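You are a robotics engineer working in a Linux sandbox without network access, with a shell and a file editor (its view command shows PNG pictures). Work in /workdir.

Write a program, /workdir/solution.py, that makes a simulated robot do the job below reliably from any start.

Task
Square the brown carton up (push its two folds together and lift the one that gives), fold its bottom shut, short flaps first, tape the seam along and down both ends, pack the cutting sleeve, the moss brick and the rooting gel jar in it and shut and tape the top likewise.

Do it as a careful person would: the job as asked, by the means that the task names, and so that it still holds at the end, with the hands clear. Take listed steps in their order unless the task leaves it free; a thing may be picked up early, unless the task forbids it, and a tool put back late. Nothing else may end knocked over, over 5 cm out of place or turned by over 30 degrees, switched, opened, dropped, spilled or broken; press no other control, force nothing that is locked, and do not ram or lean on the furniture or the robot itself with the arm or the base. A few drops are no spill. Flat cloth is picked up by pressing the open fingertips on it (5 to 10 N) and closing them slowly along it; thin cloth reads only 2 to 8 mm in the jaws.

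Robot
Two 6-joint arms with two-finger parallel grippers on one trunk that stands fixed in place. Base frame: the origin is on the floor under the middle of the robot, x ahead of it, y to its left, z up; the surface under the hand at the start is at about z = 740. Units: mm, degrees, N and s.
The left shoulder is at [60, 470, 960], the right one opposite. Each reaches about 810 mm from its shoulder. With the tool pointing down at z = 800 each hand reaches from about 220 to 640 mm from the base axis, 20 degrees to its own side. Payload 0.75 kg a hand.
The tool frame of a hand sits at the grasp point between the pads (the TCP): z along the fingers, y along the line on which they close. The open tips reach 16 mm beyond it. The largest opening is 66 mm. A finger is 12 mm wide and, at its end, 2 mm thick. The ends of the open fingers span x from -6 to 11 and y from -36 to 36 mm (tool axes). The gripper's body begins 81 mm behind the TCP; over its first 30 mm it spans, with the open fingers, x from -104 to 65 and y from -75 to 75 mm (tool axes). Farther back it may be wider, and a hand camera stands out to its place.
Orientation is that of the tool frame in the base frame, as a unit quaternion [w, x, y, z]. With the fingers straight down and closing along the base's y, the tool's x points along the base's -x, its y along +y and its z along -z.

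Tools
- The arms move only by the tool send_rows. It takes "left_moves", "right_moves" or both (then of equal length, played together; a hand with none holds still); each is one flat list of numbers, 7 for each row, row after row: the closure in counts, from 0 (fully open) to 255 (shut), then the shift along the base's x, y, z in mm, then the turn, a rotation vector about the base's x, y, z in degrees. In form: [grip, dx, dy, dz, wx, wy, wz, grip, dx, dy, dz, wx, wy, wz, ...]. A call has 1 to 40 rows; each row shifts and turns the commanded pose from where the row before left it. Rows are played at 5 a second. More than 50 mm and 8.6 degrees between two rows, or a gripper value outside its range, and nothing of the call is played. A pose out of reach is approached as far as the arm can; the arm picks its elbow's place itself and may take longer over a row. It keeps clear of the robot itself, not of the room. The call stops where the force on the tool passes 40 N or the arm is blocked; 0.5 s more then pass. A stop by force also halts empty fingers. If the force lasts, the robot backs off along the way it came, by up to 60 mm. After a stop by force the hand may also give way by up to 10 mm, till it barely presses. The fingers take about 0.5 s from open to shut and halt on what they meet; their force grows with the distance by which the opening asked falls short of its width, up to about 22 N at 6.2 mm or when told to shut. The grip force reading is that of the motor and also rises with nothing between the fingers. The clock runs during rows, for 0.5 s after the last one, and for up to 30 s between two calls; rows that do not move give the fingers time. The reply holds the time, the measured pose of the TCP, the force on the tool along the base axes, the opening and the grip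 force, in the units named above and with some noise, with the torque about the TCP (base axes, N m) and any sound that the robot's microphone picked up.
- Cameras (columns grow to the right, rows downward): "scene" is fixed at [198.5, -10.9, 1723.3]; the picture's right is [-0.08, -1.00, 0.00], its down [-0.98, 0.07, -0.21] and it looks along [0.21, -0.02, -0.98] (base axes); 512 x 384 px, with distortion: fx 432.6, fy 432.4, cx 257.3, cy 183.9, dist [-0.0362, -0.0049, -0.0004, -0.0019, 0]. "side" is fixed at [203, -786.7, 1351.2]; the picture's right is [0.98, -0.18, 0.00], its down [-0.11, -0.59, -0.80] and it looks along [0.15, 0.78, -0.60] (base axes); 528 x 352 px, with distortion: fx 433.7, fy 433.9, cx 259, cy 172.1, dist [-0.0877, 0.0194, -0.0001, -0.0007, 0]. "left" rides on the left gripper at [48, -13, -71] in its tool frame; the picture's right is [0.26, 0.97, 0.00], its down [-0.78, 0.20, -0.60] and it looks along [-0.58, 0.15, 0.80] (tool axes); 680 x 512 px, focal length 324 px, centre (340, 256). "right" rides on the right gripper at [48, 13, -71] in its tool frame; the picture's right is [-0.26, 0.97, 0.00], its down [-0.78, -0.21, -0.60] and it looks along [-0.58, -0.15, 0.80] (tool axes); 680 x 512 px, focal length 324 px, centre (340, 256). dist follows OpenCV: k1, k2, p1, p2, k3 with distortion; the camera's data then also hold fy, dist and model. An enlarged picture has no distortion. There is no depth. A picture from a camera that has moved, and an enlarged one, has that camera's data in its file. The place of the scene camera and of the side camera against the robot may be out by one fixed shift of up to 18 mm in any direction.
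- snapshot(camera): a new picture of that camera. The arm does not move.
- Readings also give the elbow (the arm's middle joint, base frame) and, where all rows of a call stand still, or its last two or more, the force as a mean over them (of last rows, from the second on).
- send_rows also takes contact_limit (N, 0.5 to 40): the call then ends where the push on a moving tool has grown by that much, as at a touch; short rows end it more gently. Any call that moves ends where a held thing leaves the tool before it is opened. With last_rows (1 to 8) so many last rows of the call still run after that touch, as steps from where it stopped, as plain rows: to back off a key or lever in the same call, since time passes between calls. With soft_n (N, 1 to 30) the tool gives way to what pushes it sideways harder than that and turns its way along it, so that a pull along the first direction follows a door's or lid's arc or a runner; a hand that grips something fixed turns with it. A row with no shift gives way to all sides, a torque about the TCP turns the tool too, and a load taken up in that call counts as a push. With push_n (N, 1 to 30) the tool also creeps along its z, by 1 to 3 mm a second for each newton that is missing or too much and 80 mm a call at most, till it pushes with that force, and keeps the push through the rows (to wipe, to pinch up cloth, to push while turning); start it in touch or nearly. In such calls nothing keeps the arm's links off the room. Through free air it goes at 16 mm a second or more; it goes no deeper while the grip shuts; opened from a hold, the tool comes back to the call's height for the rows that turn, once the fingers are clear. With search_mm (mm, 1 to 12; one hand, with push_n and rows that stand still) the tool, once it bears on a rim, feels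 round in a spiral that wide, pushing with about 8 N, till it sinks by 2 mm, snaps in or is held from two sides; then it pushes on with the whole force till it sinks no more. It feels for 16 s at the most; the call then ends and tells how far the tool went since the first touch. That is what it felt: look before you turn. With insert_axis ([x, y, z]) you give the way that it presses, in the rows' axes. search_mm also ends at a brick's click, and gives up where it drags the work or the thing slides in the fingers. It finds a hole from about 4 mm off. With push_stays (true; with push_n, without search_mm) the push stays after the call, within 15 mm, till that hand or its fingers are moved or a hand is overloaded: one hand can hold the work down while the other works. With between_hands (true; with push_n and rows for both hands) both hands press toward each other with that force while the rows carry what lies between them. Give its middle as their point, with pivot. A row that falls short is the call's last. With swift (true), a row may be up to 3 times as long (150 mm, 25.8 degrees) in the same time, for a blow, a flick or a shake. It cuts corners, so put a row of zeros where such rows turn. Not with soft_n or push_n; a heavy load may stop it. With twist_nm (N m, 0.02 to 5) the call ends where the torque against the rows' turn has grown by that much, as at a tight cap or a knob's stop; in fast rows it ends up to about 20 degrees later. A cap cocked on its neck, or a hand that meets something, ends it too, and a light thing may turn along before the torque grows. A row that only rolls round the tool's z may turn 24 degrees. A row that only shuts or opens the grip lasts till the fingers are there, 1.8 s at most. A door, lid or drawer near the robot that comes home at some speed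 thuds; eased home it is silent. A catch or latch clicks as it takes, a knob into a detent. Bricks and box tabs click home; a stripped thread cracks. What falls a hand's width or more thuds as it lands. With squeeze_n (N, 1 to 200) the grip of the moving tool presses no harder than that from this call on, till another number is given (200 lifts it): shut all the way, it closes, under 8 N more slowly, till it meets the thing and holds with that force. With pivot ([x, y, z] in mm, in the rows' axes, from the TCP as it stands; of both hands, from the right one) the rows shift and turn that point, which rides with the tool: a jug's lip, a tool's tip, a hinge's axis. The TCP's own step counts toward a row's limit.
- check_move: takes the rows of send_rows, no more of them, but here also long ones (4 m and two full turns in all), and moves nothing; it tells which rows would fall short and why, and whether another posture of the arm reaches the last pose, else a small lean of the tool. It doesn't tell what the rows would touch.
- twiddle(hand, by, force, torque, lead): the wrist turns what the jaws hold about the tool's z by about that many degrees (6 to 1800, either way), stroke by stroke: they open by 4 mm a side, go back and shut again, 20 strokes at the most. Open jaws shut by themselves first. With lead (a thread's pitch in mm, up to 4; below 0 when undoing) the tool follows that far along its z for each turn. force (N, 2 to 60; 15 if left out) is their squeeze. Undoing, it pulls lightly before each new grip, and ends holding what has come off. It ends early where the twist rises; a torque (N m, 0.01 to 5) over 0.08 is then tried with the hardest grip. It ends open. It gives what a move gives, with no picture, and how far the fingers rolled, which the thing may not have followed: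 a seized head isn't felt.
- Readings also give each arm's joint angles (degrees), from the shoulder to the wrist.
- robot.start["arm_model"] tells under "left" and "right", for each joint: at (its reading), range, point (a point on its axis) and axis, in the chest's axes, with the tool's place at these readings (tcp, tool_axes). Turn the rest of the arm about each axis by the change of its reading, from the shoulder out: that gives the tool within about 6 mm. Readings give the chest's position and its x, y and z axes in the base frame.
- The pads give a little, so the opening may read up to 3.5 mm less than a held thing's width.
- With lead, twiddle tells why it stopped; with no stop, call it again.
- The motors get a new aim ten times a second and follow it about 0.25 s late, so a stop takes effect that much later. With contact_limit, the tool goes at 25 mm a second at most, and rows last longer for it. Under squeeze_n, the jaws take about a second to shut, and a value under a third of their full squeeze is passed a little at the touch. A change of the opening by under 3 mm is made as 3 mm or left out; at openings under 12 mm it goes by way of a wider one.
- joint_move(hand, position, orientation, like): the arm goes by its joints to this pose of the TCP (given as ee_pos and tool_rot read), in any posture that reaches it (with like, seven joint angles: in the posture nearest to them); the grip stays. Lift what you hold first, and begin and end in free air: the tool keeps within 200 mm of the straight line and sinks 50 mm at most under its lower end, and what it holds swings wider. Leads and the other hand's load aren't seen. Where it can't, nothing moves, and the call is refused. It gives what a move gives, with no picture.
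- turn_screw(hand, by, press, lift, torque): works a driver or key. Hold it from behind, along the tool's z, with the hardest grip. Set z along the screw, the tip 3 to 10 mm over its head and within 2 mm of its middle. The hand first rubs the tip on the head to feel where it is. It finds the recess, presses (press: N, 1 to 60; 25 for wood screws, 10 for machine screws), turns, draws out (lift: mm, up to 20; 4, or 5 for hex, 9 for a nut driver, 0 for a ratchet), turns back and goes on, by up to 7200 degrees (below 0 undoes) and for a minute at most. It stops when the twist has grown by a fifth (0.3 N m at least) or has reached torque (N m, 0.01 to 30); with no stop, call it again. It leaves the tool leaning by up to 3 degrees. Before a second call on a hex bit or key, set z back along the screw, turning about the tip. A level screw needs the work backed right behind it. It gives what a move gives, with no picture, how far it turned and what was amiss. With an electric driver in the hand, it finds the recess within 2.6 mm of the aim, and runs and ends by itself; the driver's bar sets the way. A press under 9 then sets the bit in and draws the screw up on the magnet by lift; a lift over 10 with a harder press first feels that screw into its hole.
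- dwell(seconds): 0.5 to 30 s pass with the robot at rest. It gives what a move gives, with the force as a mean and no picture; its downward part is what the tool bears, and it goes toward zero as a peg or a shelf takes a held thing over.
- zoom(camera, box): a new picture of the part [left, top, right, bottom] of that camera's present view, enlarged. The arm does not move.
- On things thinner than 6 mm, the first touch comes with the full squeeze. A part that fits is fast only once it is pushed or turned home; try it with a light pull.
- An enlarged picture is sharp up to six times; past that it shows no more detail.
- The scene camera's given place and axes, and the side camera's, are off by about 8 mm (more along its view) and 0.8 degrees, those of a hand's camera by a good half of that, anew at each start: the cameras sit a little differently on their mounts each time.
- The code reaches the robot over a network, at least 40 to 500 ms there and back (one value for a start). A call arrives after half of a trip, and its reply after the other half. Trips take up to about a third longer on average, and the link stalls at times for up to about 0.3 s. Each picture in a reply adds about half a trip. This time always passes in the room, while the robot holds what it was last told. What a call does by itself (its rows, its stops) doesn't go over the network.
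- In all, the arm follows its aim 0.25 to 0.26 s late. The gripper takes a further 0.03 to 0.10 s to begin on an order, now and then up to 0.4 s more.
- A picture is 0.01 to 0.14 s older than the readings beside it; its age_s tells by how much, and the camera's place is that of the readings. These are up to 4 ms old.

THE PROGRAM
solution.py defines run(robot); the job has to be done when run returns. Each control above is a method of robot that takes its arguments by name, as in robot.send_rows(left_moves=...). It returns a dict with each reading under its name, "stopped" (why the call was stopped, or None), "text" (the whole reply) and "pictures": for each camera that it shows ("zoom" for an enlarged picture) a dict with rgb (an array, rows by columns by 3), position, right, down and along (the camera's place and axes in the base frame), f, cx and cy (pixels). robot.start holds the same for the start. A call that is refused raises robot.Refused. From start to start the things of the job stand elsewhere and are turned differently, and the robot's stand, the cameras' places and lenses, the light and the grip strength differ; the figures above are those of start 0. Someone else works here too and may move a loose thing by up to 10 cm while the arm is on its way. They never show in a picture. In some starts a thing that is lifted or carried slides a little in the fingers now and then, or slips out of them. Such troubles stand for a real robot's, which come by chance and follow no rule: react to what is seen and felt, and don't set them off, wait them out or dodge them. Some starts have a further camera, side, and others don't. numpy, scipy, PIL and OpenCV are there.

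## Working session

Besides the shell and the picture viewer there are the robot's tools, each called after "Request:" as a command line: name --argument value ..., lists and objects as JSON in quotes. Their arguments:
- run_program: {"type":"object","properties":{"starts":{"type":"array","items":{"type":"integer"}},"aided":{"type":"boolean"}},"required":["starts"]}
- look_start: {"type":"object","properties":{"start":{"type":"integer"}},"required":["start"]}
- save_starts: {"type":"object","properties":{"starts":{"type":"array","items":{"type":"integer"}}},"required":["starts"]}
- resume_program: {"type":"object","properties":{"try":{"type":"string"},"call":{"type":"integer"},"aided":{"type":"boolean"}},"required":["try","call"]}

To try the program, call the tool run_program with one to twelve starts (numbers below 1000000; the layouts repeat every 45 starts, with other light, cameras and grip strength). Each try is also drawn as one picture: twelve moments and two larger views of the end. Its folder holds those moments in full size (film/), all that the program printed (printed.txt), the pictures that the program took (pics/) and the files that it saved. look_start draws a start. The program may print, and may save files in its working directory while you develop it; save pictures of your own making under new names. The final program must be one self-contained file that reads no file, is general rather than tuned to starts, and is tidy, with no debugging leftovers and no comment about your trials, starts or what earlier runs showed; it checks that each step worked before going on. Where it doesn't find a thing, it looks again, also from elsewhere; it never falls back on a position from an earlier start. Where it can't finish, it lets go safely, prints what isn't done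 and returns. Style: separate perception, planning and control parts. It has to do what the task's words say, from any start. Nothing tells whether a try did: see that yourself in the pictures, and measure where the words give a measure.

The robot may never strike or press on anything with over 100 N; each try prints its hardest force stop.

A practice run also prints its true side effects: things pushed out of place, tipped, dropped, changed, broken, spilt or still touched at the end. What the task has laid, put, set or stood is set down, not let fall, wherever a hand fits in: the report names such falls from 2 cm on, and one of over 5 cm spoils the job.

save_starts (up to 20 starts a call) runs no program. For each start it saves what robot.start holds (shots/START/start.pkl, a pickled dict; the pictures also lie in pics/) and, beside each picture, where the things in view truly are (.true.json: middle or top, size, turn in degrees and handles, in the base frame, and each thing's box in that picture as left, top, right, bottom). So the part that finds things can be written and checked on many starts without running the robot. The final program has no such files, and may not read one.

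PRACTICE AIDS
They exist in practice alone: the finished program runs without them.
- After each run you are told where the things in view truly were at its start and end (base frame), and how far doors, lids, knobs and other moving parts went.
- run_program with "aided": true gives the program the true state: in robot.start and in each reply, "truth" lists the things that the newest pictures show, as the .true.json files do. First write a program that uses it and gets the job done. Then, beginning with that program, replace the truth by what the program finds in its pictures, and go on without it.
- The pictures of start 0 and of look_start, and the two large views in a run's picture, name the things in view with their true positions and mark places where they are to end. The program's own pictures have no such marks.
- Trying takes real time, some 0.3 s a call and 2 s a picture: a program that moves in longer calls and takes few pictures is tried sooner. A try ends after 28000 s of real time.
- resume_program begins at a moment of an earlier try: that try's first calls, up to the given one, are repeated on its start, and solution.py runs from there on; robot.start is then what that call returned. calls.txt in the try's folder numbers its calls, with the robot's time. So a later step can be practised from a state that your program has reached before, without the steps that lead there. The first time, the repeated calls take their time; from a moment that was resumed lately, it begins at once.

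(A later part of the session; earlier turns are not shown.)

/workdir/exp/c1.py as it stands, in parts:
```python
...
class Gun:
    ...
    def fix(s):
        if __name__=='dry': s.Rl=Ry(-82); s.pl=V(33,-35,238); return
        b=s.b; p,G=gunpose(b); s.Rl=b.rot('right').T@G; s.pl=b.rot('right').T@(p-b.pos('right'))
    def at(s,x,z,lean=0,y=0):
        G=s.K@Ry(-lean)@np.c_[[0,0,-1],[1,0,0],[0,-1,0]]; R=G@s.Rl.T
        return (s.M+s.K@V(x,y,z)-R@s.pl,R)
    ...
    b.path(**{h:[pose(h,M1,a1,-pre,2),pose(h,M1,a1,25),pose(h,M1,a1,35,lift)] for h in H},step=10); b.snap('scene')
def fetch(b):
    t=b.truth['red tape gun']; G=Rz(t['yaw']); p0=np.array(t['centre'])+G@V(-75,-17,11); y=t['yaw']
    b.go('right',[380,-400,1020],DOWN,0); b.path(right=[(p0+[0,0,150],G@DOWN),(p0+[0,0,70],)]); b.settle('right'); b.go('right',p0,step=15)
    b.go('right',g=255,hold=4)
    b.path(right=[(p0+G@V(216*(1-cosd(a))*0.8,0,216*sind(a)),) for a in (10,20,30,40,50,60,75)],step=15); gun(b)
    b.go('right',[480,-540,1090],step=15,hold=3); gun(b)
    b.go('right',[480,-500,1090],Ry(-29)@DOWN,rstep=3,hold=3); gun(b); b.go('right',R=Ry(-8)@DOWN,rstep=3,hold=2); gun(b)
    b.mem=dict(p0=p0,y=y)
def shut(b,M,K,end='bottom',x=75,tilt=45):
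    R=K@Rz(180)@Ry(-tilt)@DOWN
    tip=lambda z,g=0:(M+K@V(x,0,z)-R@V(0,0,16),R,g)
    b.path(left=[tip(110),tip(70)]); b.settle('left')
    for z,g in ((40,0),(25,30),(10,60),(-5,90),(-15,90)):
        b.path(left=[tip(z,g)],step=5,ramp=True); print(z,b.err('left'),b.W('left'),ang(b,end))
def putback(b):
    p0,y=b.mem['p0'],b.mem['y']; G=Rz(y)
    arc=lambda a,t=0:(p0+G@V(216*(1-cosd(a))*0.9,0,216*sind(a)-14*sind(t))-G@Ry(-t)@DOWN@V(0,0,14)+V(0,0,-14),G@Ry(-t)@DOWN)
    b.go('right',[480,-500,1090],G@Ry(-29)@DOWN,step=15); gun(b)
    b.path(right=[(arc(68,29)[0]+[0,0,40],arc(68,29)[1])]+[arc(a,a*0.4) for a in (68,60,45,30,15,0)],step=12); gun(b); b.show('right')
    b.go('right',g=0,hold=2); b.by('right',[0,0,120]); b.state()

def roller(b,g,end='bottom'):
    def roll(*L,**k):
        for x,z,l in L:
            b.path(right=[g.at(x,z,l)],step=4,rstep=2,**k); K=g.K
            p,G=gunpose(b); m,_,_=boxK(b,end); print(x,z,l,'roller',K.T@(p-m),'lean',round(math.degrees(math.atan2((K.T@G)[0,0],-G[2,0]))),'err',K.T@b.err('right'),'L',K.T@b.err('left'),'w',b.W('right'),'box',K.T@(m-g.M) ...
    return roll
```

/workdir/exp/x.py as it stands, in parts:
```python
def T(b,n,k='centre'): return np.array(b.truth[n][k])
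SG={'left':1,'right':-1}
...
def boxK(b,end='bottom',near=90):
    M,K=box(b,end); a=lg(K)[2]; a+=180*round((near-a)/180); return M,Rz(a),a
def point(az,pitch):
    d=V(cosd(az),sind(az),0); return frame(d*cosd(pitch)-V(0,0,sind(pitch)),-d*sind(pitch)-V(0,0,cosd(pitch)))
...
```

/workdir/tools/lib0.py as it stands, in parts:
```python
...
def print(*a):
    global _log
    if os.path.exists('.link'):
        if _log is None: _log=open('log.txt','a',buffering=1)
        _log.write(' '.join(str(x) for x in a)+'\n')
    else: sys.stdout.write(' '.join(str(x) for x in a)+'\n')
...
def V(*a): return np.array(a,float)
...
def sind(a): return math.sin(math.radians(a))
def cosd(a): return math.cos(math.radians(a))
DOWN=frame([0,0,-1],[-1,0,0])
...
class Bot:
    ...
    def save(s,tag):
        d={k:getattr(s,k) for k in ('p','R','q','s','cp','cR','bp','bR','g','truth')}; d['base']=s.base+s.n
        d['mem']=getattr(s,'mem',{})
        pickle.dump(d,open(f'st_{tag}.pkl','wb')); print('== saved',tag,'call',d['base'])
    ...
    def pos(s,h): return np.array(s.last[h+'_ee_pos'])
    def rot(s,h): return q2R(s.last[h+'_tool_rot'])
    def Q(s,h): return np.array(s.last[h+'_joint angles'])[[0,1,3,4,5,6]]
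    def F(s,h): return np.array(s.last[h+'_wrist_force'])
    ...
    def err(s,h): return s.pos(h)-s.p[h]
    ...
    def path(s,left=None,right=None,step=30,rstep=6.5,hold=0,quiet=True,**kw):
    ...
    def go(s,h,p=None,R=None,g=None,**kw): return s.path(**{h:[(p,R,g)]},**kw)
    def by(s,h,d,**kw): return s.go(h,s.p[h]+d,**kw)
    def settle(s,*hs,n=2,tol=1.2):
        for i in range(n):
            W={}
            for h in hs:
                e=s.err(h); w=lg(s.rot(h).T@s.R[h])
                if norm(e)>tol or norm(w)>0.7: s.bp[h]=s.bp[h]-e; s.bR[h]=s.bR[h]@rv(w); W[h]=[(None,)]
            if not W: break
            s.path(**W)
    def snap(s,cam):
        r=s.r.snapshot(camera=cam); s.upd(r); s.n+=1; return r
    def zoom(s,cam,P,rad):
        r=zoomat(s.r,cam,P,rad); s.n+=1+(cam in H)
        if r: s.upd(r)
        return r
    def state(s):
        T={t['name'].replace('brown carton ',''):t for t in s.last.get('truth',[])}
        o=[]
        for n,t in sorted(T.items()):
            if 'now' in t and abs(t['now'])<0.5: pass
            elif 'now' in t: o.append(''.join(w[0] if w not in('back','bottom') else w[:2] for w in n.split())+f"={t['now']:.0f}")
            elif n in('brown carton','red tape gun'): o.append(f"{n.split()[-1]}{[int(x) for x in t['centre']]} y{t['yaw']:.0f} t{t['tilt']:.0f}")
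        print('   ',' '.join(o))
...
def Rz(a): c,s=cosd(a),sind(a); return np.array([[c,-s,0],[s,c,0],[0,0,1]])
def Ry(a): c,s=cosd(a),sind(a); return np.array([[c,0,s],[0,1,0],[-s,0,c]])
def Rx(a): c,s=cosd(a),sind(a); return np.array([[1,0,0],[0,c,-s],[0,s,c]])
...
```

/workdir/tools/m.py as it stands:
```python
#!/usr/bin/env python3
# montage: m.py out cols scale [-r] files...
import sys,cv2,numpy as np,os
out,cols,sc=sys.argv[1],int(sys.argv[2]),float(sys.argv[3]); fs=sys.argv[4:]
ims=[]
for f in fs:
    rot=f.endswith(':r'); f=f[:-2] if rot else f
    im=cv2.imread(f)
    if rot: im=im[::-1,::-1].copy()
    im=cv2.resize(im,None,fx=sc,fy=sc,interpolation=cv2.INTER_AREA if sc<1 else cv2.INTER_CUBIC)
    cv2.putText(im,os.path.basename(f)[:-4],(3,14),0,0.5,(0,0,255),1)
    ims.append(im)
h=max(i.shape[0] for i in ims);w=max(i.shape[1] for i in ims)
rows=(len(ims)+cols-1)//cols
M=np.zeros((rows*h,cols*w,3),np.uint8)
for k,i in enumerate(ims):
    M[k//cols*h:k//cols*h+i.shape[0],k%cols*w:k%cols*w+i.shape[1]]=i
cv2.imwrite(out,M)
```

View /workdir/runs/054_start43/film.png

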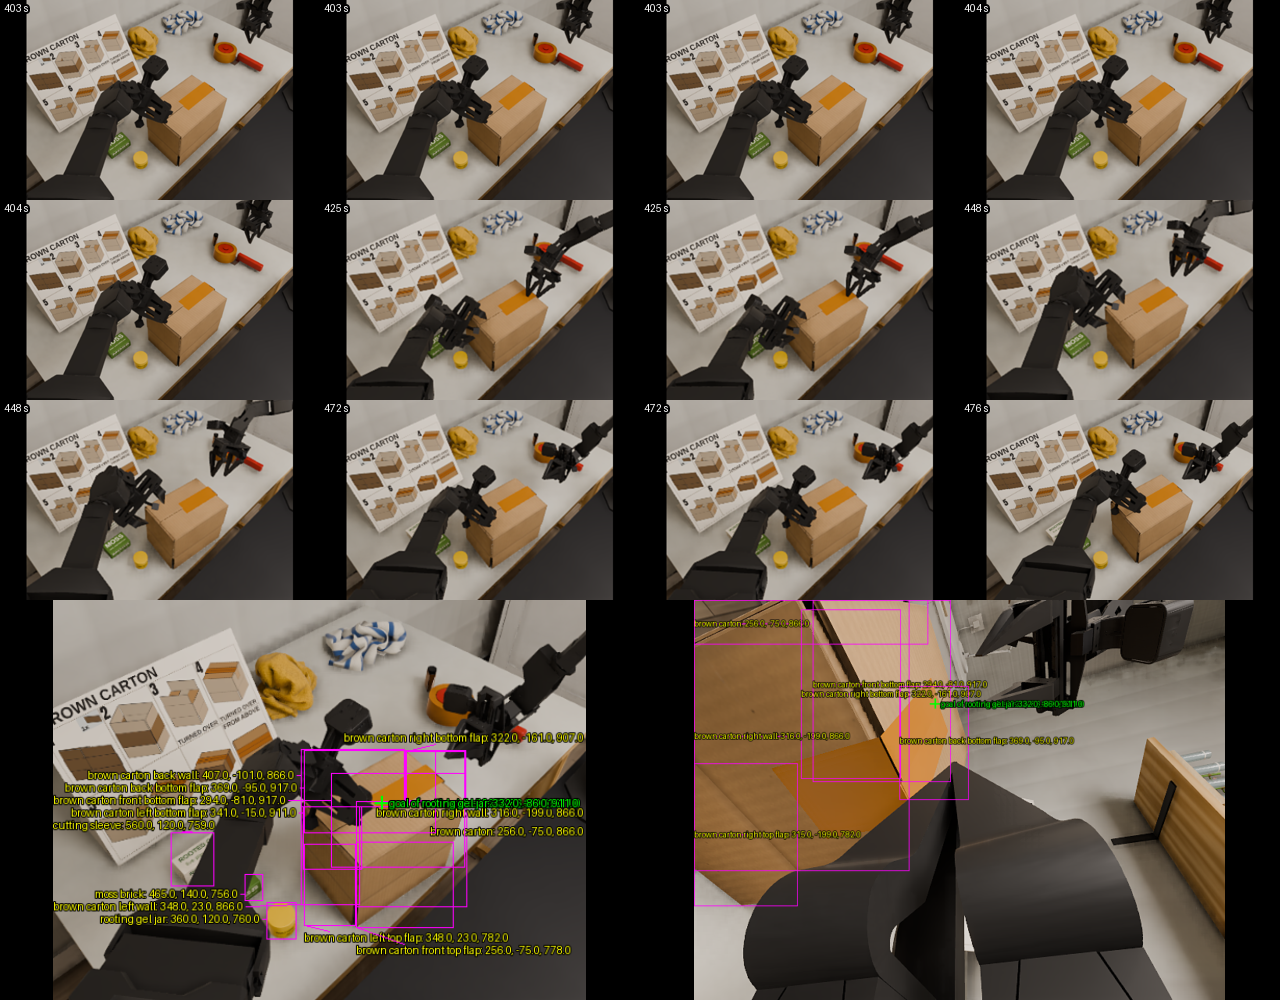

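```bash
cd /workdir; cat exp/e31.py; echo ------; cat exp/e32.py; echo ------; cat exp/e33.py; cat runs/053_start43/log.txt | cut -c1-250; cat go.sh mk.sh tools/last.sh
```

```text
def strip(b,end='bottom'):
    M,K,a=boxK(b,end); g=Gun(b,M,K); roll=roller(b,g,end)
    b.path(right=[g.at(-180,20,22,-80),g.at(-100,45,22),g.at(-20,40,22)],step=15); b.settle('right'); g.fix(); g.tell('above',b.Q('right')); b.snap('left'); b.snap('right'); b.save('above')
    roll((5,30,22),(5,3,22),(-100,3,22),(-122,3,22)); b.save('edge')
    roll((-135,10,30),(-138,0,60),(-138,-15,96)); g.fix(); b.snap('left'); b.snap('right')
    roll((-138,-15,96),(-115,-15,96),(-115,-5,96),(-115,6,96))
    roll((-138,6,96),(-138,-15,96),(-115,-15,96),(-115,-30,92),(-115,-45,88)); b.save('down')
    roll((-140,-45,88),(-170,-30,88),(-200,-30,88),(-230,-30,88))
    b.path(right=[g.at(-200,-10,80,-110)],step=15); b.zoom('right',M+K@V(-113,0,-30),130)
def run(robot):
    b=Bot(robot); b.snap('scene'); b.state()
    M,K,a=boxK(b); shut(b,M,K,x=85,tilt=40); fetch(b); b.save('gun')
    strip(b); putback(b); b.by('left',[0,30,80],step=10); b.snap('scene'); b.state(); b.save('half')
------
def stroke(b,M,a0,a1,half,M1,pre=2,z=-30,lift=70,yawk=0.5,g=255,pitch=45):
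    def pose(h,C,a,out,up=0):
        n=V(-sind(a),cosd(a),0)*SG[h]; R=point(a*yawk-90*SG[h],pitch)
        return (C+n*(half+out)+V(0,0,z+up)-R@V(-4,0,16),R,g)
    b.path(**{h:[pose(h,M,a0,35,lift),pose(h,M,a0,25)] for h in H}); b.settle(*H)
    b.path(**{h:[pose(h,M,a0,3),pose(h,M,a0,-pre,3),pose(h,M,a0,-pre,6)] for h in H},step=6)
    for t in np.linspace(0,1,7):
        a=a0+(a1-a0)*t; b.path(**{h:[pose(h,M+(M1-M)*t,a,-pre,6)] for h in H},step=8,rstep=3)
        m,K,y=boxK(b,near=a); y=(y-a+45)%90-45+a; K=Rz(y)
        print(round(a),'box',m,round(y),'tips',*[K.T@(b.pos(h)+b.rot(h)@V(-4,0,16)-m) for h in H],'err',*[K.T@b.err(h) for h in H],b.truth['brown carton']['tilt'])
    b.path(**{h:[pose(h,M1,a1,-pre,0),pose(h,M1,a1,25),pose(h,M1,a1,35,lift)] for h in H},step=10); b.snap('scene'); print(boxK(b)[::2])
def run(robot):
    b=Bot(robot); b.snap('scene'); b.state()
    M,K,a=boxK(b); M1=V(360,-50,M[2]); dry=__name__=='dry'
    b.go('right',[400,-380,1020])
    stroke(b,M,a-90,45,113.5,M1,pre=4)
    M,K,a=boxK(b,near=-45)
    if dry: M,a=M1,-45
    stroke(b,M,a,45,78.5,M1,pre=4)
    M,K,a=boxK(b,near=45)
    if dry: M,a=M1,45
    stroke(b,M,a-90,0,113.5,M1,pre=4)
    b.save('along')
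------
def run(robot):
    b=Bot(robot); b.snap('scene'); b.state()
    M,K,a=boxK(b); A=Rz(a-90); C0=M+[0,0,-66]; C1=V(400,-70,895); C2=V(400,-70,809)
    def pose(h,C,A,th,out,pitch=20):
        sg=SG[h]; p=pitch*(th/90-1)
        R=A@Ry(180-th)@point(-90*sg,p)
        return (C+A@V(0,sg*(113.5+out),0)-R@V(0,0,16),R,0)
    def tell(*x):
        t=b.truth['brown carton']; print(*x,t['centre'],t['yaw'],t['tilt'],b.truth['back wall']['centre'],'err',*[b.err(h) for h in H],'F',*[b.F(h) for h in H])
    up=lambda h,th:pose(h,C0+[0,0,90],A,th,60)
    print(b.q,b.Q('left'),b.Q('right'))
    b.go('right',[400,-400,1020]); b.jump('right',[400,-400,1020],DOWN)
    b.path(**{h:[([380,-70+SG[h]*260,1010],DOWN),up(h,90),up(h,45),up(h,0),pose(h,C0,A,0,30)] for h in H}); b.settle(*H); print(b.Q('left'),b.Q('right'))
    for out in (6,0,-4,-8): b.path(**{h:[pose(h,C0,A,0,out)] for h in H},step=5); tell(out)
    b.path(**{h:[pose(h,C0+[0,0,25],A,0,-8),pose(h,C1,np.eye(3),0,-8)] for h in H},step=8); tell('up'); b.path(**{h:[(None,)] for h in H},hold=20); tell('wait')
    for th in range(30,181,30):
        b.path(**{h:[pose(h,C1,np.eye(3),t,-8) for t in (th-20,th-10,th)] for h in H},rstep=5); tell(th)
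        if th==90: b.snap('scene')
    b.path(**{h:[pose(h,C2,np.eye(3),180,-8)] for h in H},step=8); tell('down'); b.snap('scene')
    b.path(**{h:[pose(h,C2,np.eye(3),180,40),pose(h,C2+[0,0,150],np.eye(3),180,60)] for h in H},step=12); b.snap('scene'); tell('off'); b.state(); b.save('flipped')
    babof=91 batf=1 baw=92 carton[503, -59, 866] y88 t90 fbof=90 lbof=93 lw=88 rbof=99 rw=88
{'left': array([ 35.7,   8.1, 109.6,  53.3,  46. , -87.2]), 'right': array([  21.7,    5. ,  121.9, -122.2,  -51.3,   73.9])} [ 35.7   8.7 109.6  53.4  45.4 -87.6] [ 21.2  -0.6 118.3  51.9  56.1 -96.4]
[233] r want [ 400. -400. 1020.] err [ -1.8   3.3 -36.5] rot [0.6 0.7 0.1] F [-2.3 -1.1 -2.9] w 0.0
[ 11.8  -0.3 105.2   0.8  75.7  11.5] [ 11.9  -0.5 104.7   0.6  75.7  11.7]
[ 25.2  37.9 103.9  95.7  60.1  40.7] [ 11.1  31.8 117.9  90.3  66.4  32.9]
6 [503.0, -59.0, 866.0] 88.0 90 [349.0, -49.0, 866.0] err [-0.8  0.4  0.7] [ 0.3 -0.6  3. ] F [-6.3  4.7  2.9] [-5.9 -2.8  3.9]
0 [504.0, -55.0, 866.0] 90.0 90 [350.0, -51.0, 866.0] err [ 1.9  3.7 -0.6] [ 2.3 -3.7  2.2] F [-5.7  9.4  2.7] [-5.6 -8.1  4.6]
-4 [504.0, -55.0, 866.0] 90.0 90 [350.0, -51.0, 866.0] err [ 4.   7.6 -1.8] [ 3.9 -7.9  1.6] F [-6.4 13.6  4.1] [ -5.9 -13.1   3.7]
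-8 [503.0, -56.0, 866.0] 89.0 90 [350.0, -50.0, 866.0] err [ 7.  11.6 -3.2] [  5.6 -11.9   0.4] F [-6.4 18.4  3.8] [ -7.8 -17.3   4.3]
up [500.0, -68.0, 866.0] 91.0 90 [346.0, -68.0, 866.0] err [11.7 13.6 -3.3] [  6.5 -10.6  -1.3] F [ 9.  11.5 -4.8] [  6.4 -12.4  -5.5]
wait [500.0, -69.0, 866.0] 91.0 90 [346.0, -68.0, 866.0] err [10.2 13.3 -3. ] [  5.6 -11.   -0.6] F [ 6.1 11.9 -5. ] [  4.9 -12.6  -5.1]
30 [504.0, -68.0, 866.0] 92.0 90 [350.0, -68.0, 866.0] err [15.3 11.7  7.3] [ 10.1 -10.4  10. ] F [ 1.8 17.7 10.1] [  0.9 -18.   12. ]
60 [512.0, -68.0, 866.0] 91.0 90 [358.0, -68.0, 866.0] err [15.3 10.8 12.6] [ 9.5 -9.6  9.9] F [-3.6 16.2 11.6] [ -6.1 -11.5   9.8]
90 [522.0, -68.0, 865.0] 91.0 90 [368.0, -68.0, 865.0] err [11.7  8.5 11.9] [ 5.8 -7.7 10.7] F [-7.4 17.  13.4] [ -8.2 -13.2  11.6]
120 [536.0, -68.0, 866.0] 92.0 90 [382.0, -68.0, 866.0] err [8.5 6.9 7.2] [ 5.  -7.2  5.2] F [-2.3 11.5 -0.7] [-2.7 -8.9 -0.8]
150 [547.0, -67.0, 877.0] 92.0 94 [393.0, -68.0, 868.0] err [ 7.3  6.9 -1.5] [ 4.7 -6.7 -1.2] F [ 7.6  4.3 -5. ] [ 6.5 -6.6 -8.1]
180 [606.0, -59.0, 866.0] 98.0 90 [454.0, -77.0, 866.0] err [ 0.  -0.1  0.5] [ 0.6 -0.1  0.6] F [ 7.4 -4.2 -4.5] [ 7.   1.1 -4.4]
down [606.0, -59.0, 866.0] 98.0 90 [454.0, -77.0, 866.0] err [-1.4 -0.1  1.3] [0.6 0.3 3.6] F [-5.9  4.1  3.5] [-5.3 -2.1  6. ]
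off [606.0, -59.0, 866.0] 98.0 90 [454.0, -77.0, 866.0] err [-0.5  1.3 -1.2] [ 0.1 -0.8 -0.2] F [-1.5  0.3 -4.5] [-0.1  0.3 -5.5]
    babof=90 batf=-1 baw=92 carton[606, -59, 866] y98 t90 fbof=90 lbof=92 lw=88 gun[468, -563, 769] y-1 t0 rbof=99 rw=88
== saved flipped call 254
#!/bin/bash
# go.sh exp.py [state]
cd /workdir; cat exp/c1.py $1 > exp/x.py; ./mk.sh exp/x.py $2; python tools/dry.py
#!/bin/bash
# mk.sh exp.py [state.pkl]
cd /workdir; cat src/base1.py src/kin0.py src/dev0.py > tools/lib0.py; cat tools/lib0.py > solution.py
if [ -n "$2" ]; then python - "$2" >> solution.py <<'P'
import sys,base64
print("import base64\nRESUME=pickle.loads(base64.b64decode(%r))"%base64.b64encode(open(sys.argv[1],'rb').read()))
P
fi
cat "$1" >> solution.py
#!/bin/bash
# last.sh [cols] [scale] : log and montage of the newest run
cd /workdir; R=$(ls -d runs/* | sort -V | tail -1); echo $R; cat $R/log.txt 2>/dev/null; grep -A12 Traceback $R/printed.txt
F=$(ls $R/pics/*.png | grep -v /000_ | tail -n ${3:-99}); [ -n "$F" ] && tools/m.py view/a.png ${1:-3} ${2:-0.7} $F
```

```bash
cd /workdir; cat > exp/e35.py <<'E'
def run(robot):
    b=Bot(robot); b.snap('scene'); b.state()
    b.go('right',[400,-380,1020])
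    def tell(*x):
        t=b.truth['brown carton']; print(*x,t['centre'],t['yaw'],t['tilt'],'err',*[b.err(h) for h in H],'F',*[b.F(h) for h in H])
    def test(name,Rf,tip,z,g,pre=8):
        M,K,a=boxK(b); A=Rz(a-90)
        def pose(h,out,up=0):
            R=A@Rf(SG[h]); return (M+A@V(0,SG[h]*(113.5+out),z+up)-R@tip(SG[h]),R,g)
        b.path(**{h:[pose(h,40,80),pose(h,20)] for h in H}); b.settle(*H)
        b.path(**{h:[pose(h,-pre)] for h in H},step=5); tell(name,'clamp')
        b.path(**{h:[pose(h,-pre,25)] for h in H},step=9); tell('  up')
        b.path(**{h:[pose(h,-pre,0),pose(h,20),pose(h,40,80)] for h in H},step=8)
    test('p45 closed',lambda s:point(-90*s,45),lambda s:V(-4,0,16),-40,255)
    test('p20 closed',lambda s:point(-90*s,20),lambda s:V(-4,0,16),-45,255)
    test('p20 open',lambda s:point(-90*s,20),lambda s:V(-4,0,16),-45,0)
    test('p5 closed',lambda s:point(-90*s,5),lambda s:V(-4,0,16),-45,255)
    test('p0 open',lambda s:point(-90*s,0),lambda s:V(-4,0,16),-45,0)
    test('p-10 closed',lambda s:point(-90*s,-10),lambda s:V(4,0,16),-30,255)
    def stroke(M,a0,a1,half,M1,pre=8,z=-40,lift=70,yawk=0.5):
        def pose(h,C,a,out,up=0):
            n=V(-sind(a),cosd(a),0)*SG[h]; R=Rz(a*yawk)@Rx(-40*SG[h])@DOWN
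            return (C+n*(half+out)+V(0,0,z+up)-R@V(0,0,16),R,255)
        b.path(**{h:[pose(h,M,a0,35,lift),pose(h,M,a0,25)] for h in H}); b.settle(*H)
        b.path(**{h:[pose(h,M,a0,3),pose(h,M,a0,-pre,0),pose(h,M,a0,-pre,22)] for h in H},step=6)
        for t in np.linspace(0,1,4):
            a=a0+(a1-a0)*t; b.path(**{h:[pose(h,M+(M1-M)*u,a0+(a1-a0)*u,-pre,22) for u in np.linspace(max(0,t-1/3),t,4)[1:]] for h in H},step=8,rstep=3)
            m,K,y=boxK(b,near=a); y=(y-a+45)%90-45+a; K=Rz(y)
            print(round(a),'box',m,round(y),'tips',*[K.T@(b.pos(h)+b.rot(h)@V(0,0,16)-m) for h in H],'err',*[K.T@b.err(h) for h in H],b.truth['brown carton']['tilt'])
        b.path(**{h:[pose(h,M1,a1,-pre,0),pose(h,M1,a1,25),pose(h,M1,a1,35,lift)] for h in H},step=10); b.snap('scene'); print(boxK(b)[::2])
    b.path(**{h:[(V(350,-60+SG[h]*200,1020),DOWN)] for h in H})
    M,K,a=boxK(b); M1=V(360,-50,M[2]); dry=__name__=='dry'
    stroke(M,a-90,45,113.5,M1)
    M,K,a=boxK(b,near=-45)
    if dry: M,a=M1,-45
    stroke(M,a,45,78.5,M1)
    M,K,a=boxK(b,near=45)
    if dry: M,a=M1,45
    stroke(M,a-90,0,113.5,M1)
    b.save('along')
E
./go.sh exp/e35.py runs/051_start43/st_half.pkl | tail -5
```

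```text
dry ok
```

Request:
resume_program --try "051_start43" --call 189 --aided true

```text
start 43: the program ran to its end; ended at 525 s after 62 calls; force stops 0; side effects: none; picture: runs/055_start43/film.png
truly, at the start (base frame, mm): brown carton middle [430.0, -145.0, 742.0], turned -90.0 degrees; cutting sleeve middle [560.0, 120.0, 759.0], turned -90.0 degrees; brown carton inside top [385.0, -145.0, 818.0], turned -90.0 degrees; moss brick middle [460.0, 120.0, 756.0], turned -90.0 degrees; rooting gel jar middle [360.0, 120.0, 760.0], turned -90.0 degrees; brown carton front bottom flap middle [341.0, -145.0, 742.0], turned to 0.0 degrees (shut 90.0, open 0.0); brown carton left bottom flap middle [345.0, -110.0, 748.0], turned to 0.0 degrees (shut 90.0, open 0.0); brown carton back bottom flap middle [341.0, -295.0, 751.0], turned to 0.0 degrees (shut 90.0, open 0.0); brown carton left wall middle [430.0, -110.0, 748.0], turned to 2.0 degrees (shut 90.0, open 0.0); brown carton back wall middle [430.0, -295.0, 751.0], turned to 178.0 degrees (shut 90.0, open 0.0); brown carton front top flap middle [519.0, -145.0, 742.0], turned to 0.0 degrees (shut 90.0, open 0.0); brown carton left top flap middle [515.0, -110.0, 748.0], turned to 0.0 degrees (shut 90.0, open 0.0); brown carton back top flap middle [519.0, -295.0, 751.0], turned to 0.0 degrees (shut 90.0, open 0.0); red tape gun middle [470.0, -560.0, 769.0], turned 0.0 degrees
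truly, at the end (base frame, mm): brown carton middle [441.0, -52.0, 866.0], turned 90.0 degrees; cutting sleeve middle [560.0, 120.0, 759.0], turned -90.0 degrees; brown carton inside top [364.0, -52.0, 911.0], turned 90.0 degrees; moss brick middle [465.0, 140.0, 756.0], turned -91.0 degrees; rooting gel jar middle [360.0, 120.0, 760.0], turned -90.0 degrees; brown carton left bottom flap middle [365.0, -124.0, 912.0], turned to 92.3 degrees (shut 90.0, open 0.0); brown carton right bottom flap middle [363.0, 24.0, 907.0], turned to 98.9 degrees (shut 90.0, open 0.0); brown carton left wall middle [364.0, -162.0, 866.0], turned to 88.4 degrees (shut 90.0, open 0.0); brown carton right wall middle [364.0, 62.0, 866.0], turned to 88.4 degrees (shut 90.0, open 0.0); brown carton back bottom flap middle [325.0, -48.0, 917.0], turned to 90.5 degrees (shut 90.0, open 0.0); brown carton front bottom flap middle [403.0, -52.0, 917.0], turned to 90.3 degrees (shut 90.0, open 0.0); brown carton left top flap middle [364.0, -162.0, 782.0], turned to 0.1 degrees (shut 90.0, open 0.0); brown carton right top flap middle [364.0, 62.0, 782.0], turned to -0.0 degrees (shut 90.0, open 0.0); brown carton back wall middle [287.0, -48.0, 866.0], turned to 91.6 degrees (shut 90.0, open 0.0); brown carton back top flap middle [288.0, -48.0, 778.0], turned to 1.5 degrees (shut 90.0, open 0.0); carton leaflet middle [760.0, 50.0, 873.0], turned -90.0 degrees
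truly, parts that move: brown carton front bottom flap turns from 90 (shut) to 0 (open) degrees: 0 at the start, 0 to 90.4 on the way, 90.3 at the end; brown carton left bottom flap turns from 90 (shut) to 0 (open) degrees: 0 at the start, 0 to 94.1 on the way, 92.3 at the end; brown carton back bottom flap turns from 90 (shut) to 0 (open) degrees: 0 at the start, 0 to 90.7 on the way, 90.5 at the end; brown carton left wall turns from 90 (shut) to 0 (open) degrees: 2 at the start, 2 to 88.5 on the way, 88.4 at the end; brown carton back wall turns from 90 (shut) to 0 (open) degrees: 178 at the start, 91.5 to 178 on the way, 91.6 at the end; brown carton front top flap turns from 90 (shut) to 0 (open) degrees: 0 at the start, -1.5 to 1.1 on the way, -0.7 at the end; brown carton left top flap turns from 90 (shut) to 0 (open) degrees: 0 at the start, 0 to 0.1 on the way, 0.1 at the end; brown carton back top flap turns from 90 (shut) to 0 (open) degrees: 0 at the start, 0 to 4.2 on the way, 1.5 at the end
```

```bash
cd /workdir; tools/last.sh 3 0.6 | cut -c1-250
```

```text
runs/055_start43
    babof=91 batf=1 baw=92 carton[261, -69, 866] y-90 t90 fbof=90 ftf=1 lbof=94 lw=88 gun[468, -563, 769] y-1 t0 rbof=99 rw=88
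p45 closed clamp [261.0, -69.0, 866.0] -90.0 90 err [ 5.1  7.6 -4.5] [ 4.  -7.8 -2.1] F [-5.8 18.1  1.4] [ -7.3 -15.1   2.2]
  up [261.0, -69.0, 866.0] -90.0 90 err [ 6.1  7.2 -5.8] [ 3.1 -7.8 -5.1] F [-2.3 11.9 -4.7] [ -0.6 -11.5  -5.9]
p20 closed clamp [261.0, -67.0, 866.0] -90.0 90 err [ 4.9  6.8 -4.7] [ 4.2 -7.9 -3.1] F [-6.  17.   2.8] [ -5.9 -16.4   4.7]
  up [261.0, -66.0, 866.0] -90.0 90 err [ 8.1  7.2 -3.8] [ 4.4 -7.2 -4.8] F [ 1.3 11.6 -5.2] [  0.4 -13.   -6.2]
p20 open clamp [261.0, -66.0, 866.0] -90.0 90 err [ 5.3  8.3 -5.6] [ 3.4 -8.6 -2.3] F [-6.  21.9  3.1] [ -5.  -20.7   4.8]
  up [261.0, -66.0, 866.0] -90.0 90 err [ 8.4  8.5 -4.9] [ 4.  -8.2 -4.5] F [ 4.5 15.2 -5.3] [ -0.4 -18.8  -6. ]
p5 closed clamp [268.0, -63.0, 866.0] -90.0 90 err [ 6.1  6.8 -1.4] [ 5.8 -7.3 -1.2] F [-7.4 19.9  6.6] [ -6.4 -18.5   6.5]
  up [269.0, -63.0, 887.0] -90.0 90 err [ 8.   6.8 -7.2] [ 6.2 -6.8 -5.7] F [ 4.8 10.3 -7. ] [  4.3 -13.8  -7.7]
p0 open clamp [270.0, -64.0, 866.0] -89.0 90 err [ 2.5  6.9 -0.7] [ 7.5 -9.2 -1.4] F [-8.7 27.4  9.6] [ -4.4 -22.2   6.1]
  up [272.0, -64.0, 886.0] -90.0 90 err [ 4.9  7.  -6.9] [ 8.5 -9.4 -5.8] F [ 2.9 15.7 -7. ] [  5.8 -18.6  -9.4]
p-10 closed clamp [274.0, -60.0, 867.0] -90.0 90 err [8.1 7.6 1.6] [ 5.2 -7.   0.4] F [-5.8 18.   6.4] [ -4.6 -16.8   5.2]
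  up [275.0, -59.0, 889.0] -91.0 90 err [10.2  7.8 -0.4] [ 5.6 -6.8 -3.3] F [ 5.4  8.3 -7.9] [  4.3 -12.   -8.4]
-1 box [351.  -62.  932.5] -1 tips [  1.  116.2 -41.2] [  -2.2 -114.1  -42.1] err [ 6.   9.5 -7.5] [ 2.8 -9.2 -8.4] 90
14 box [356.  -58.5 934. ] 14 tips [  0.8 115.1 -43.3] [  -1.6 -115.9  -40.2] err [ 6.3  6.9 -8.1] [  2.5 -12.6  -5.1] 91
30 box [359.  -57.  934.5] 31 tips [  0.9 115.5 -43.4] [  -2.1 -117.7  -38.8] err [ 0.   5.1 -7.8] [  1.6 -16.6  -3.1] 91
45 box [360.5 -53.  935.5] 46 tips [  2.4 115.  -43.8] [  -2.3 -119.   -38.4] err [-1.2  6.7 -7.1] [ -2.5 -15.7  -1.8] 92
(array([345. , -34.5, 917. ]), np.float64(137.0))
-43 box [346.5 -34.5 935. ] -44 tips [ -1.   84.5 -37.7] [ -0.9 -77.  -45.3] err [ 1.2 14.8 -1.6] [-1.  -5.1 -9.1] 88
-14 box [356. -39. 936.] -17 tips [ -1.2  82.5 -40. ] [ -0.7 -78.9 -43.3] err [ 8.2 14.3 -2.9] [ 0.7 -5.9 -6.2] 90
16 box [361.5 -46.  934.5] 14 tips [  0.6  80.3 -40.8] [ -1.8 -80.8 -42.2] err [ 8.7  7.  -5.2] [  2.  -12.8  -6.5] 91
45 box [361.  -52.5 934.5] 47 tips [  2.5  80.5 -43.2] [ -3.2 -85.2 -38.5] err [-1.   7.2 -7.5] [ -2.2 -16.8  -2.8] 93
(array([359. , -53.5, 917. ]), np.float64(46.0))
-44 box [362.  -51.5 934.5] -44 tips [  0.5 118.8 -35.6] [  -2.1 -113.3  -40.3] err [ 1.  16.6 -0.1] [-1.3 -4.  -4.6] 90
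-29 box [365.  -50.5 936. ] -31 tips [ -1.1 117.9 -37.5] [  -2.3 -114.4  -39.8] err [ 5.6 16.7 -0.4] [-1.3 -4.3 -2.8] 88
-15 box [367.  -49.5 935.5] -16 tips [ -0.8 117.  -37.9] [  -3.8 -114.7  -38.9] err [ 8.  15.  -1.3] [ 0.4 -5.5 -2.4] 87
0 box [368.5 -50.  935. ] 0 tips [  0.2 116.  -39.1] [  -4.9 -114.6  -38.3] err [ 8.5 10.3 -3. ] [ 3.5 -8.9 -2.2] 87
(array([364., -50., 917.]), np.float64(89.99999999999999))
== saved along call 251
```

```bash
cd /workdir
python - <<'P'
s=open('/workdir/exp/c1.py').read()
i=s.index('def stroke'); j=s.index('def fetch')
new='''def stroke(b,M,a0,a1,half,M1,pre=8,z=-40,lift=70,yawk=0.5):
    def pose(h,C,a,out,up=0):
        n=V(-sind(a),cosd(a),0)*SG[h]; R=Rz(a*yawk)@Rx(-40*SG[h])@DOWN
        return (C+n*(half+out)+V(0,0,z+up)-R@V(0,0,16),R,255)
    b.path(**{h:[pose(h,M,a0,35,lift),pose(h,M,a0,25)] for h in H}); b.settle(*H)
    b.path(**{h:[pose(h,M,a0,3),pose(h,M,a0,-pre,0),pose(h,M,a0,-pre,22)] for h in H},step=6)
    b.path(**{h:[pose(h,M+(M1-M)*u,a0+(a1-a0)*u,-pre,22) for u in np.linspace(0,1,9)[1:]] for h in H},step=8,rstep=3); print('turned',b.truth['brown carton'])
    b.path(**{h:[pose(h,M1,a1,-pre,0),pose(h,M1,a1,25),pose(h,M1,a1,35,lift)] for h in H},step=10); b.snap('scene'); print(boxK(b)[::2])
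def turn(b,end='bottom'):
    M,K,a=boxK(b,end); M1=V(360,-50,M[2]); dry=__name__=='dry'
    stroke(b,M,a-90,45,113.5,M1)
    M,K,a=boxK(b,end,near=-45)
    if dry: M,a=M1,-45
    stroke(b,M,a,45,78.5,M1)
    M,K,a=boxK(b,end,near=45)
    if dry: M,a=M1,45
    stroke(b,M,a-90,0,113.5,M1)
def strip(b,end='bottom'):
    M,K,a=boxK(b,end); g=Gun(b,M,K); roll=roller(b,g,end)
    b.path(right=[g.at(-180,20,22,-80),g.at(-100,45,22),g.at(-20,40,22)],step=15); b.settle('right'); g.fix()
    roll((5,30,22),(5,3,22),(-100,3,22),(-122,3,22))
    roll((-135,10,30),(-138,0,60),(-138,-15,96)); g.fix()
    roll((-138,-15,96),(-115,-15,96),(-115,-5,96),(-115,6,96))
    roll((-138,6,96),(-138,-15,96),(-115,-15,96),(-115,-30,92),(-115,-45,88))
    roll((-140,-45,88),(-170,-30,88),(-200,-30,88),(-230,-30,88))
    b.path(right=[g.at(-200,-10,80,-110)],step=15); b.zoom('right',M+K@V(-113,0,-30),130)
'''
open('/workdir/exp/c1.py','w').write(s[:i]+new+s[j:])
P
cat > exp/e36.py <<'E'
def flip(b):
    M,K,a=boxK(b); A=Rz(a-90); C0=M+[0,0,-80]; C1=V(370,-60,905); C2=V(370,-60,821)
    def pose(h,C,A,th,out,tilt):
        sg=SG[h]; R=A@Ry(th)@Rx(-tilt*sg)@DOWN if th<=90 else A@Rx(sg*(90-tilt))@Ry(th)@Rx(-90*sg)@DOWN
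        return (C+A@V(0,sg*(113.5+out),0)-R@V(0,0,16),R,255)
    def tell(*x):
        t=b.truth['brown carton']; print(*x,t['centre'],t['yaw'],t['tilt'],b.truth['back wall']['centre'],'err',*[b.err(h) for h in H],'F',*[b.F(h) for h in H],b.Q('left')[3:],b.Q('right')[3:])
    I=np.eye(3)
    b.path(**{h:[pose(h,C0+[0,0,120],A,0,45,45),pose(h,C0,A,0,25,55)] for h in H}); b.settle(*H)
    b.path(**{h:[pose(h,C0,A,0,-8,55)] for h in H},step=6); tell('clamp')
    b.path(**{h:[pose(h,C0+[0,0,25],A,0,-8,60),pose(h,C1,I,0,-8,90)] for h in H},step=8,rstep=4); tell('up')
    for th in range(30,181,30):
        b.path(**{h:[pose(h,C1,I,t,-8,90) for t in (th-20,th-10,th)] for h in H},rstep=5); tell(th)
        if th==90: b.snap('scene')
    b.path(**{h:[pose(h,C2+[0,0,30],I,180,-8,60)] for h in H},step=8,rstep=4); tell('low')
    b.path(**{h:[pose(h,C2,I,180,-8,60)] for h in H},step=6); tell('down'); b.snap('scene')
    b.path(**{h:[pose(h,C2,I,180,30,60),pose(h,C2+[0,0,150],I,180,70,60)] for h in H},step=12)
    b.path(**{h:[pose(h,C2+[0,0,170],I,t,80,90) for t in (180,135,90,45,0)]+[pose(h,C2+[0,0,200],I,0,100,0)] for h in H})
    b.snap('scene'); tell('off'); b.state()
def run(robot):
    b=Bot(robot); b.snap('scene'); b.state()
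    M,K,a=boxK(b); shut(b,M,K,x=85,tilt=40); fetch(b)
    strip(b); putback(b); b.by('left',[0,30,80],step=10); b.go('right',[400,-380,1020]); b.snap('scene'); b.state(); b.save('taped')
    flip(b); b.save('flipped')
E
./go.sh exp/e36.py runs/055_start43/st_along.pkl | tail -5
```

```text
dry ok
```

Request:
resume_program --try "055_start43" --call 251 --aided true

```text
start 43: the program ran to its end; ended at 683 s after 71 calls; force stops 1, the hardest at 40 N; side effects: none; picture: runs/056_start43/film.png
truly, at the start (base frame, mm): brown carton middle [430.0, -145.0, 742.0], turned -90.0 degrees; cutting sleeve middle [560.0, 120.0, 759.0], turned -90.0 degrees; brown carton inside top [385.0, -145.0, 818.0], turned -90.0 degrees; moss brick middle [460.0, 120.0, 756.0], turned -90.0 degrees; rooting gel jar middle [360.0, 120.0, 760.0], turned -90.0 degrees; brown carton front bottom flap middle [341.0, -145.0, 742.0], turned to 0.0 degrees (shut 90.0, open 0.0); brown carton left bottom flap middle [345.0, -110.0, 748.0], turned to 0.0 degrees (shut 90.0, open 0.0); brown carton back bottom flap middle [341.0, -295.0, 751.0], turned to 0.0 degrees (shut 90.0, open 0.0); brown carton left wall middle [430.0, -110.0, 748.0], turned to 2.0 degrees (shut 90.0, open 0.0); brown carton back wall middle [430.0, -295.0, 751.0], turned to 178.0 degrees (shut 90.0, open 0.0); brown carton front top flap middle [519.0, -145.0, 742.0], turned to 0.0 degrees (shut 90.0, open 0.0); brown carton left top flap middle [515.0, -110.0, 748.0], turned to 0.0 degrees (shut 90.0, open 0.0); brown carton back top flap middle [519.0, -295.0, 751.0], turned to 0.0 degrees (shut 90.0, open 0.0); red tape gun middle [470.0, -560.0, 769.0], turned 0.0 degrees
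truly, at the end (base frame, mm): brown carton middle [288.0, -56.0, 792.0], turned 88.0 degrees; cutting sleeve middle [560.0, 120.0, 759.0], turned -90.0 degrees; brown carton inside top [365.0, -60.0, 748.0], turned 88.0 degrees; moss brick middle [465.0, 140.0, 756.0], turned -91.0 degrees; rooting gel jar middle [360.0, 120.0, 760.0], turned -90.0 degrees; brown carton right top flap middle [370.0, 53.0, 877.0], turned to 1.5 degrees (shut 90.0, open 0.0); brown carton left top flap middle [361.0, -168.0, 877.0], turned to 1.3 degrees (shut 90.0, open 0.0); brown carton right wall middle [370.0, 54.0, 792.0], turned to 88.1 degrees (shut 90.0, open 0.0); brown carton left wall middle [361.0, -169.0, 792.0], turned to 88.1 degrees (shut 90.0, open 0.0); brown carton back top flap middle [442.0, -58.0, 881.0], turned to 0.3 degrees (shut 90.0, open 0.0); brown carton front top flap middle [289.0, -56.0, 881.0], turned to 1.0 degrees (shut 90.0, open 0.0); brown carton right bottom flap middle [369.0, 16.0, 749.0], turned to 94.6 degrees (shut 90.0, open 0.0); brown carton left bottom flap middle [361.0, -131.0, 746.0], turned to 90.0 degrees (shut 90.0, open 0.0); brown carton back wall middle [442.0, -58.0, 792.0], turned to 91.9 degrees (shut 90.0, open 0.0); brown carton back bottom flap middle [404.0, -57.0, 742.0], turned to 90.3 degrees (shut 90.0, open 0.0); brown carton front bottom flap middle [326.0, -58.0, 742.0], turned to 90.3 degrees (shut 90.0, open 0.0)
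truly, parts that move: brown carton front bottom flap turns from 90 (shut) to 0 (open) degrees: 0 at the start, 0 to 90.4 on the way, 90.3 at the end; brown carton left bottom flap turns from 90 (shut) to 0 (open) degrees: 0 at the start, 0 to 94.1 on the way, 90 at the end; brown carton back bottom flap turns from 90 (shut) to 0 (open) degrees: 0 at the start, 0 to 90.7 on the way, 90.3 at the end; brown carton left wall turns from 90 (shut) to 0 (open) degrees: 2 at the start, 2 to 88.5 on the way, 88.1 at the end; brown carton back wall turns from 90 (shut) to 0 (open) degrees: 178 at the start, 91.5 to 178 on the way, 91.9 at the end; brown carton front top flap turns from 90 (shut) to 0 (open) degrees: 0 at the start, -1.5 to 3.5 on the way, 1 at the end; brown carton left top flap turns from 90 (shut) to 0 (open) degrees: 0 at the start, 0 to 7.6 on the way, 1.3 at the end; brown carton back top flap turns from 90 (shut) to 0 (open) degrees: 0 at the start, -3.7 to 4.2 on the way, 0.3 at the end
```

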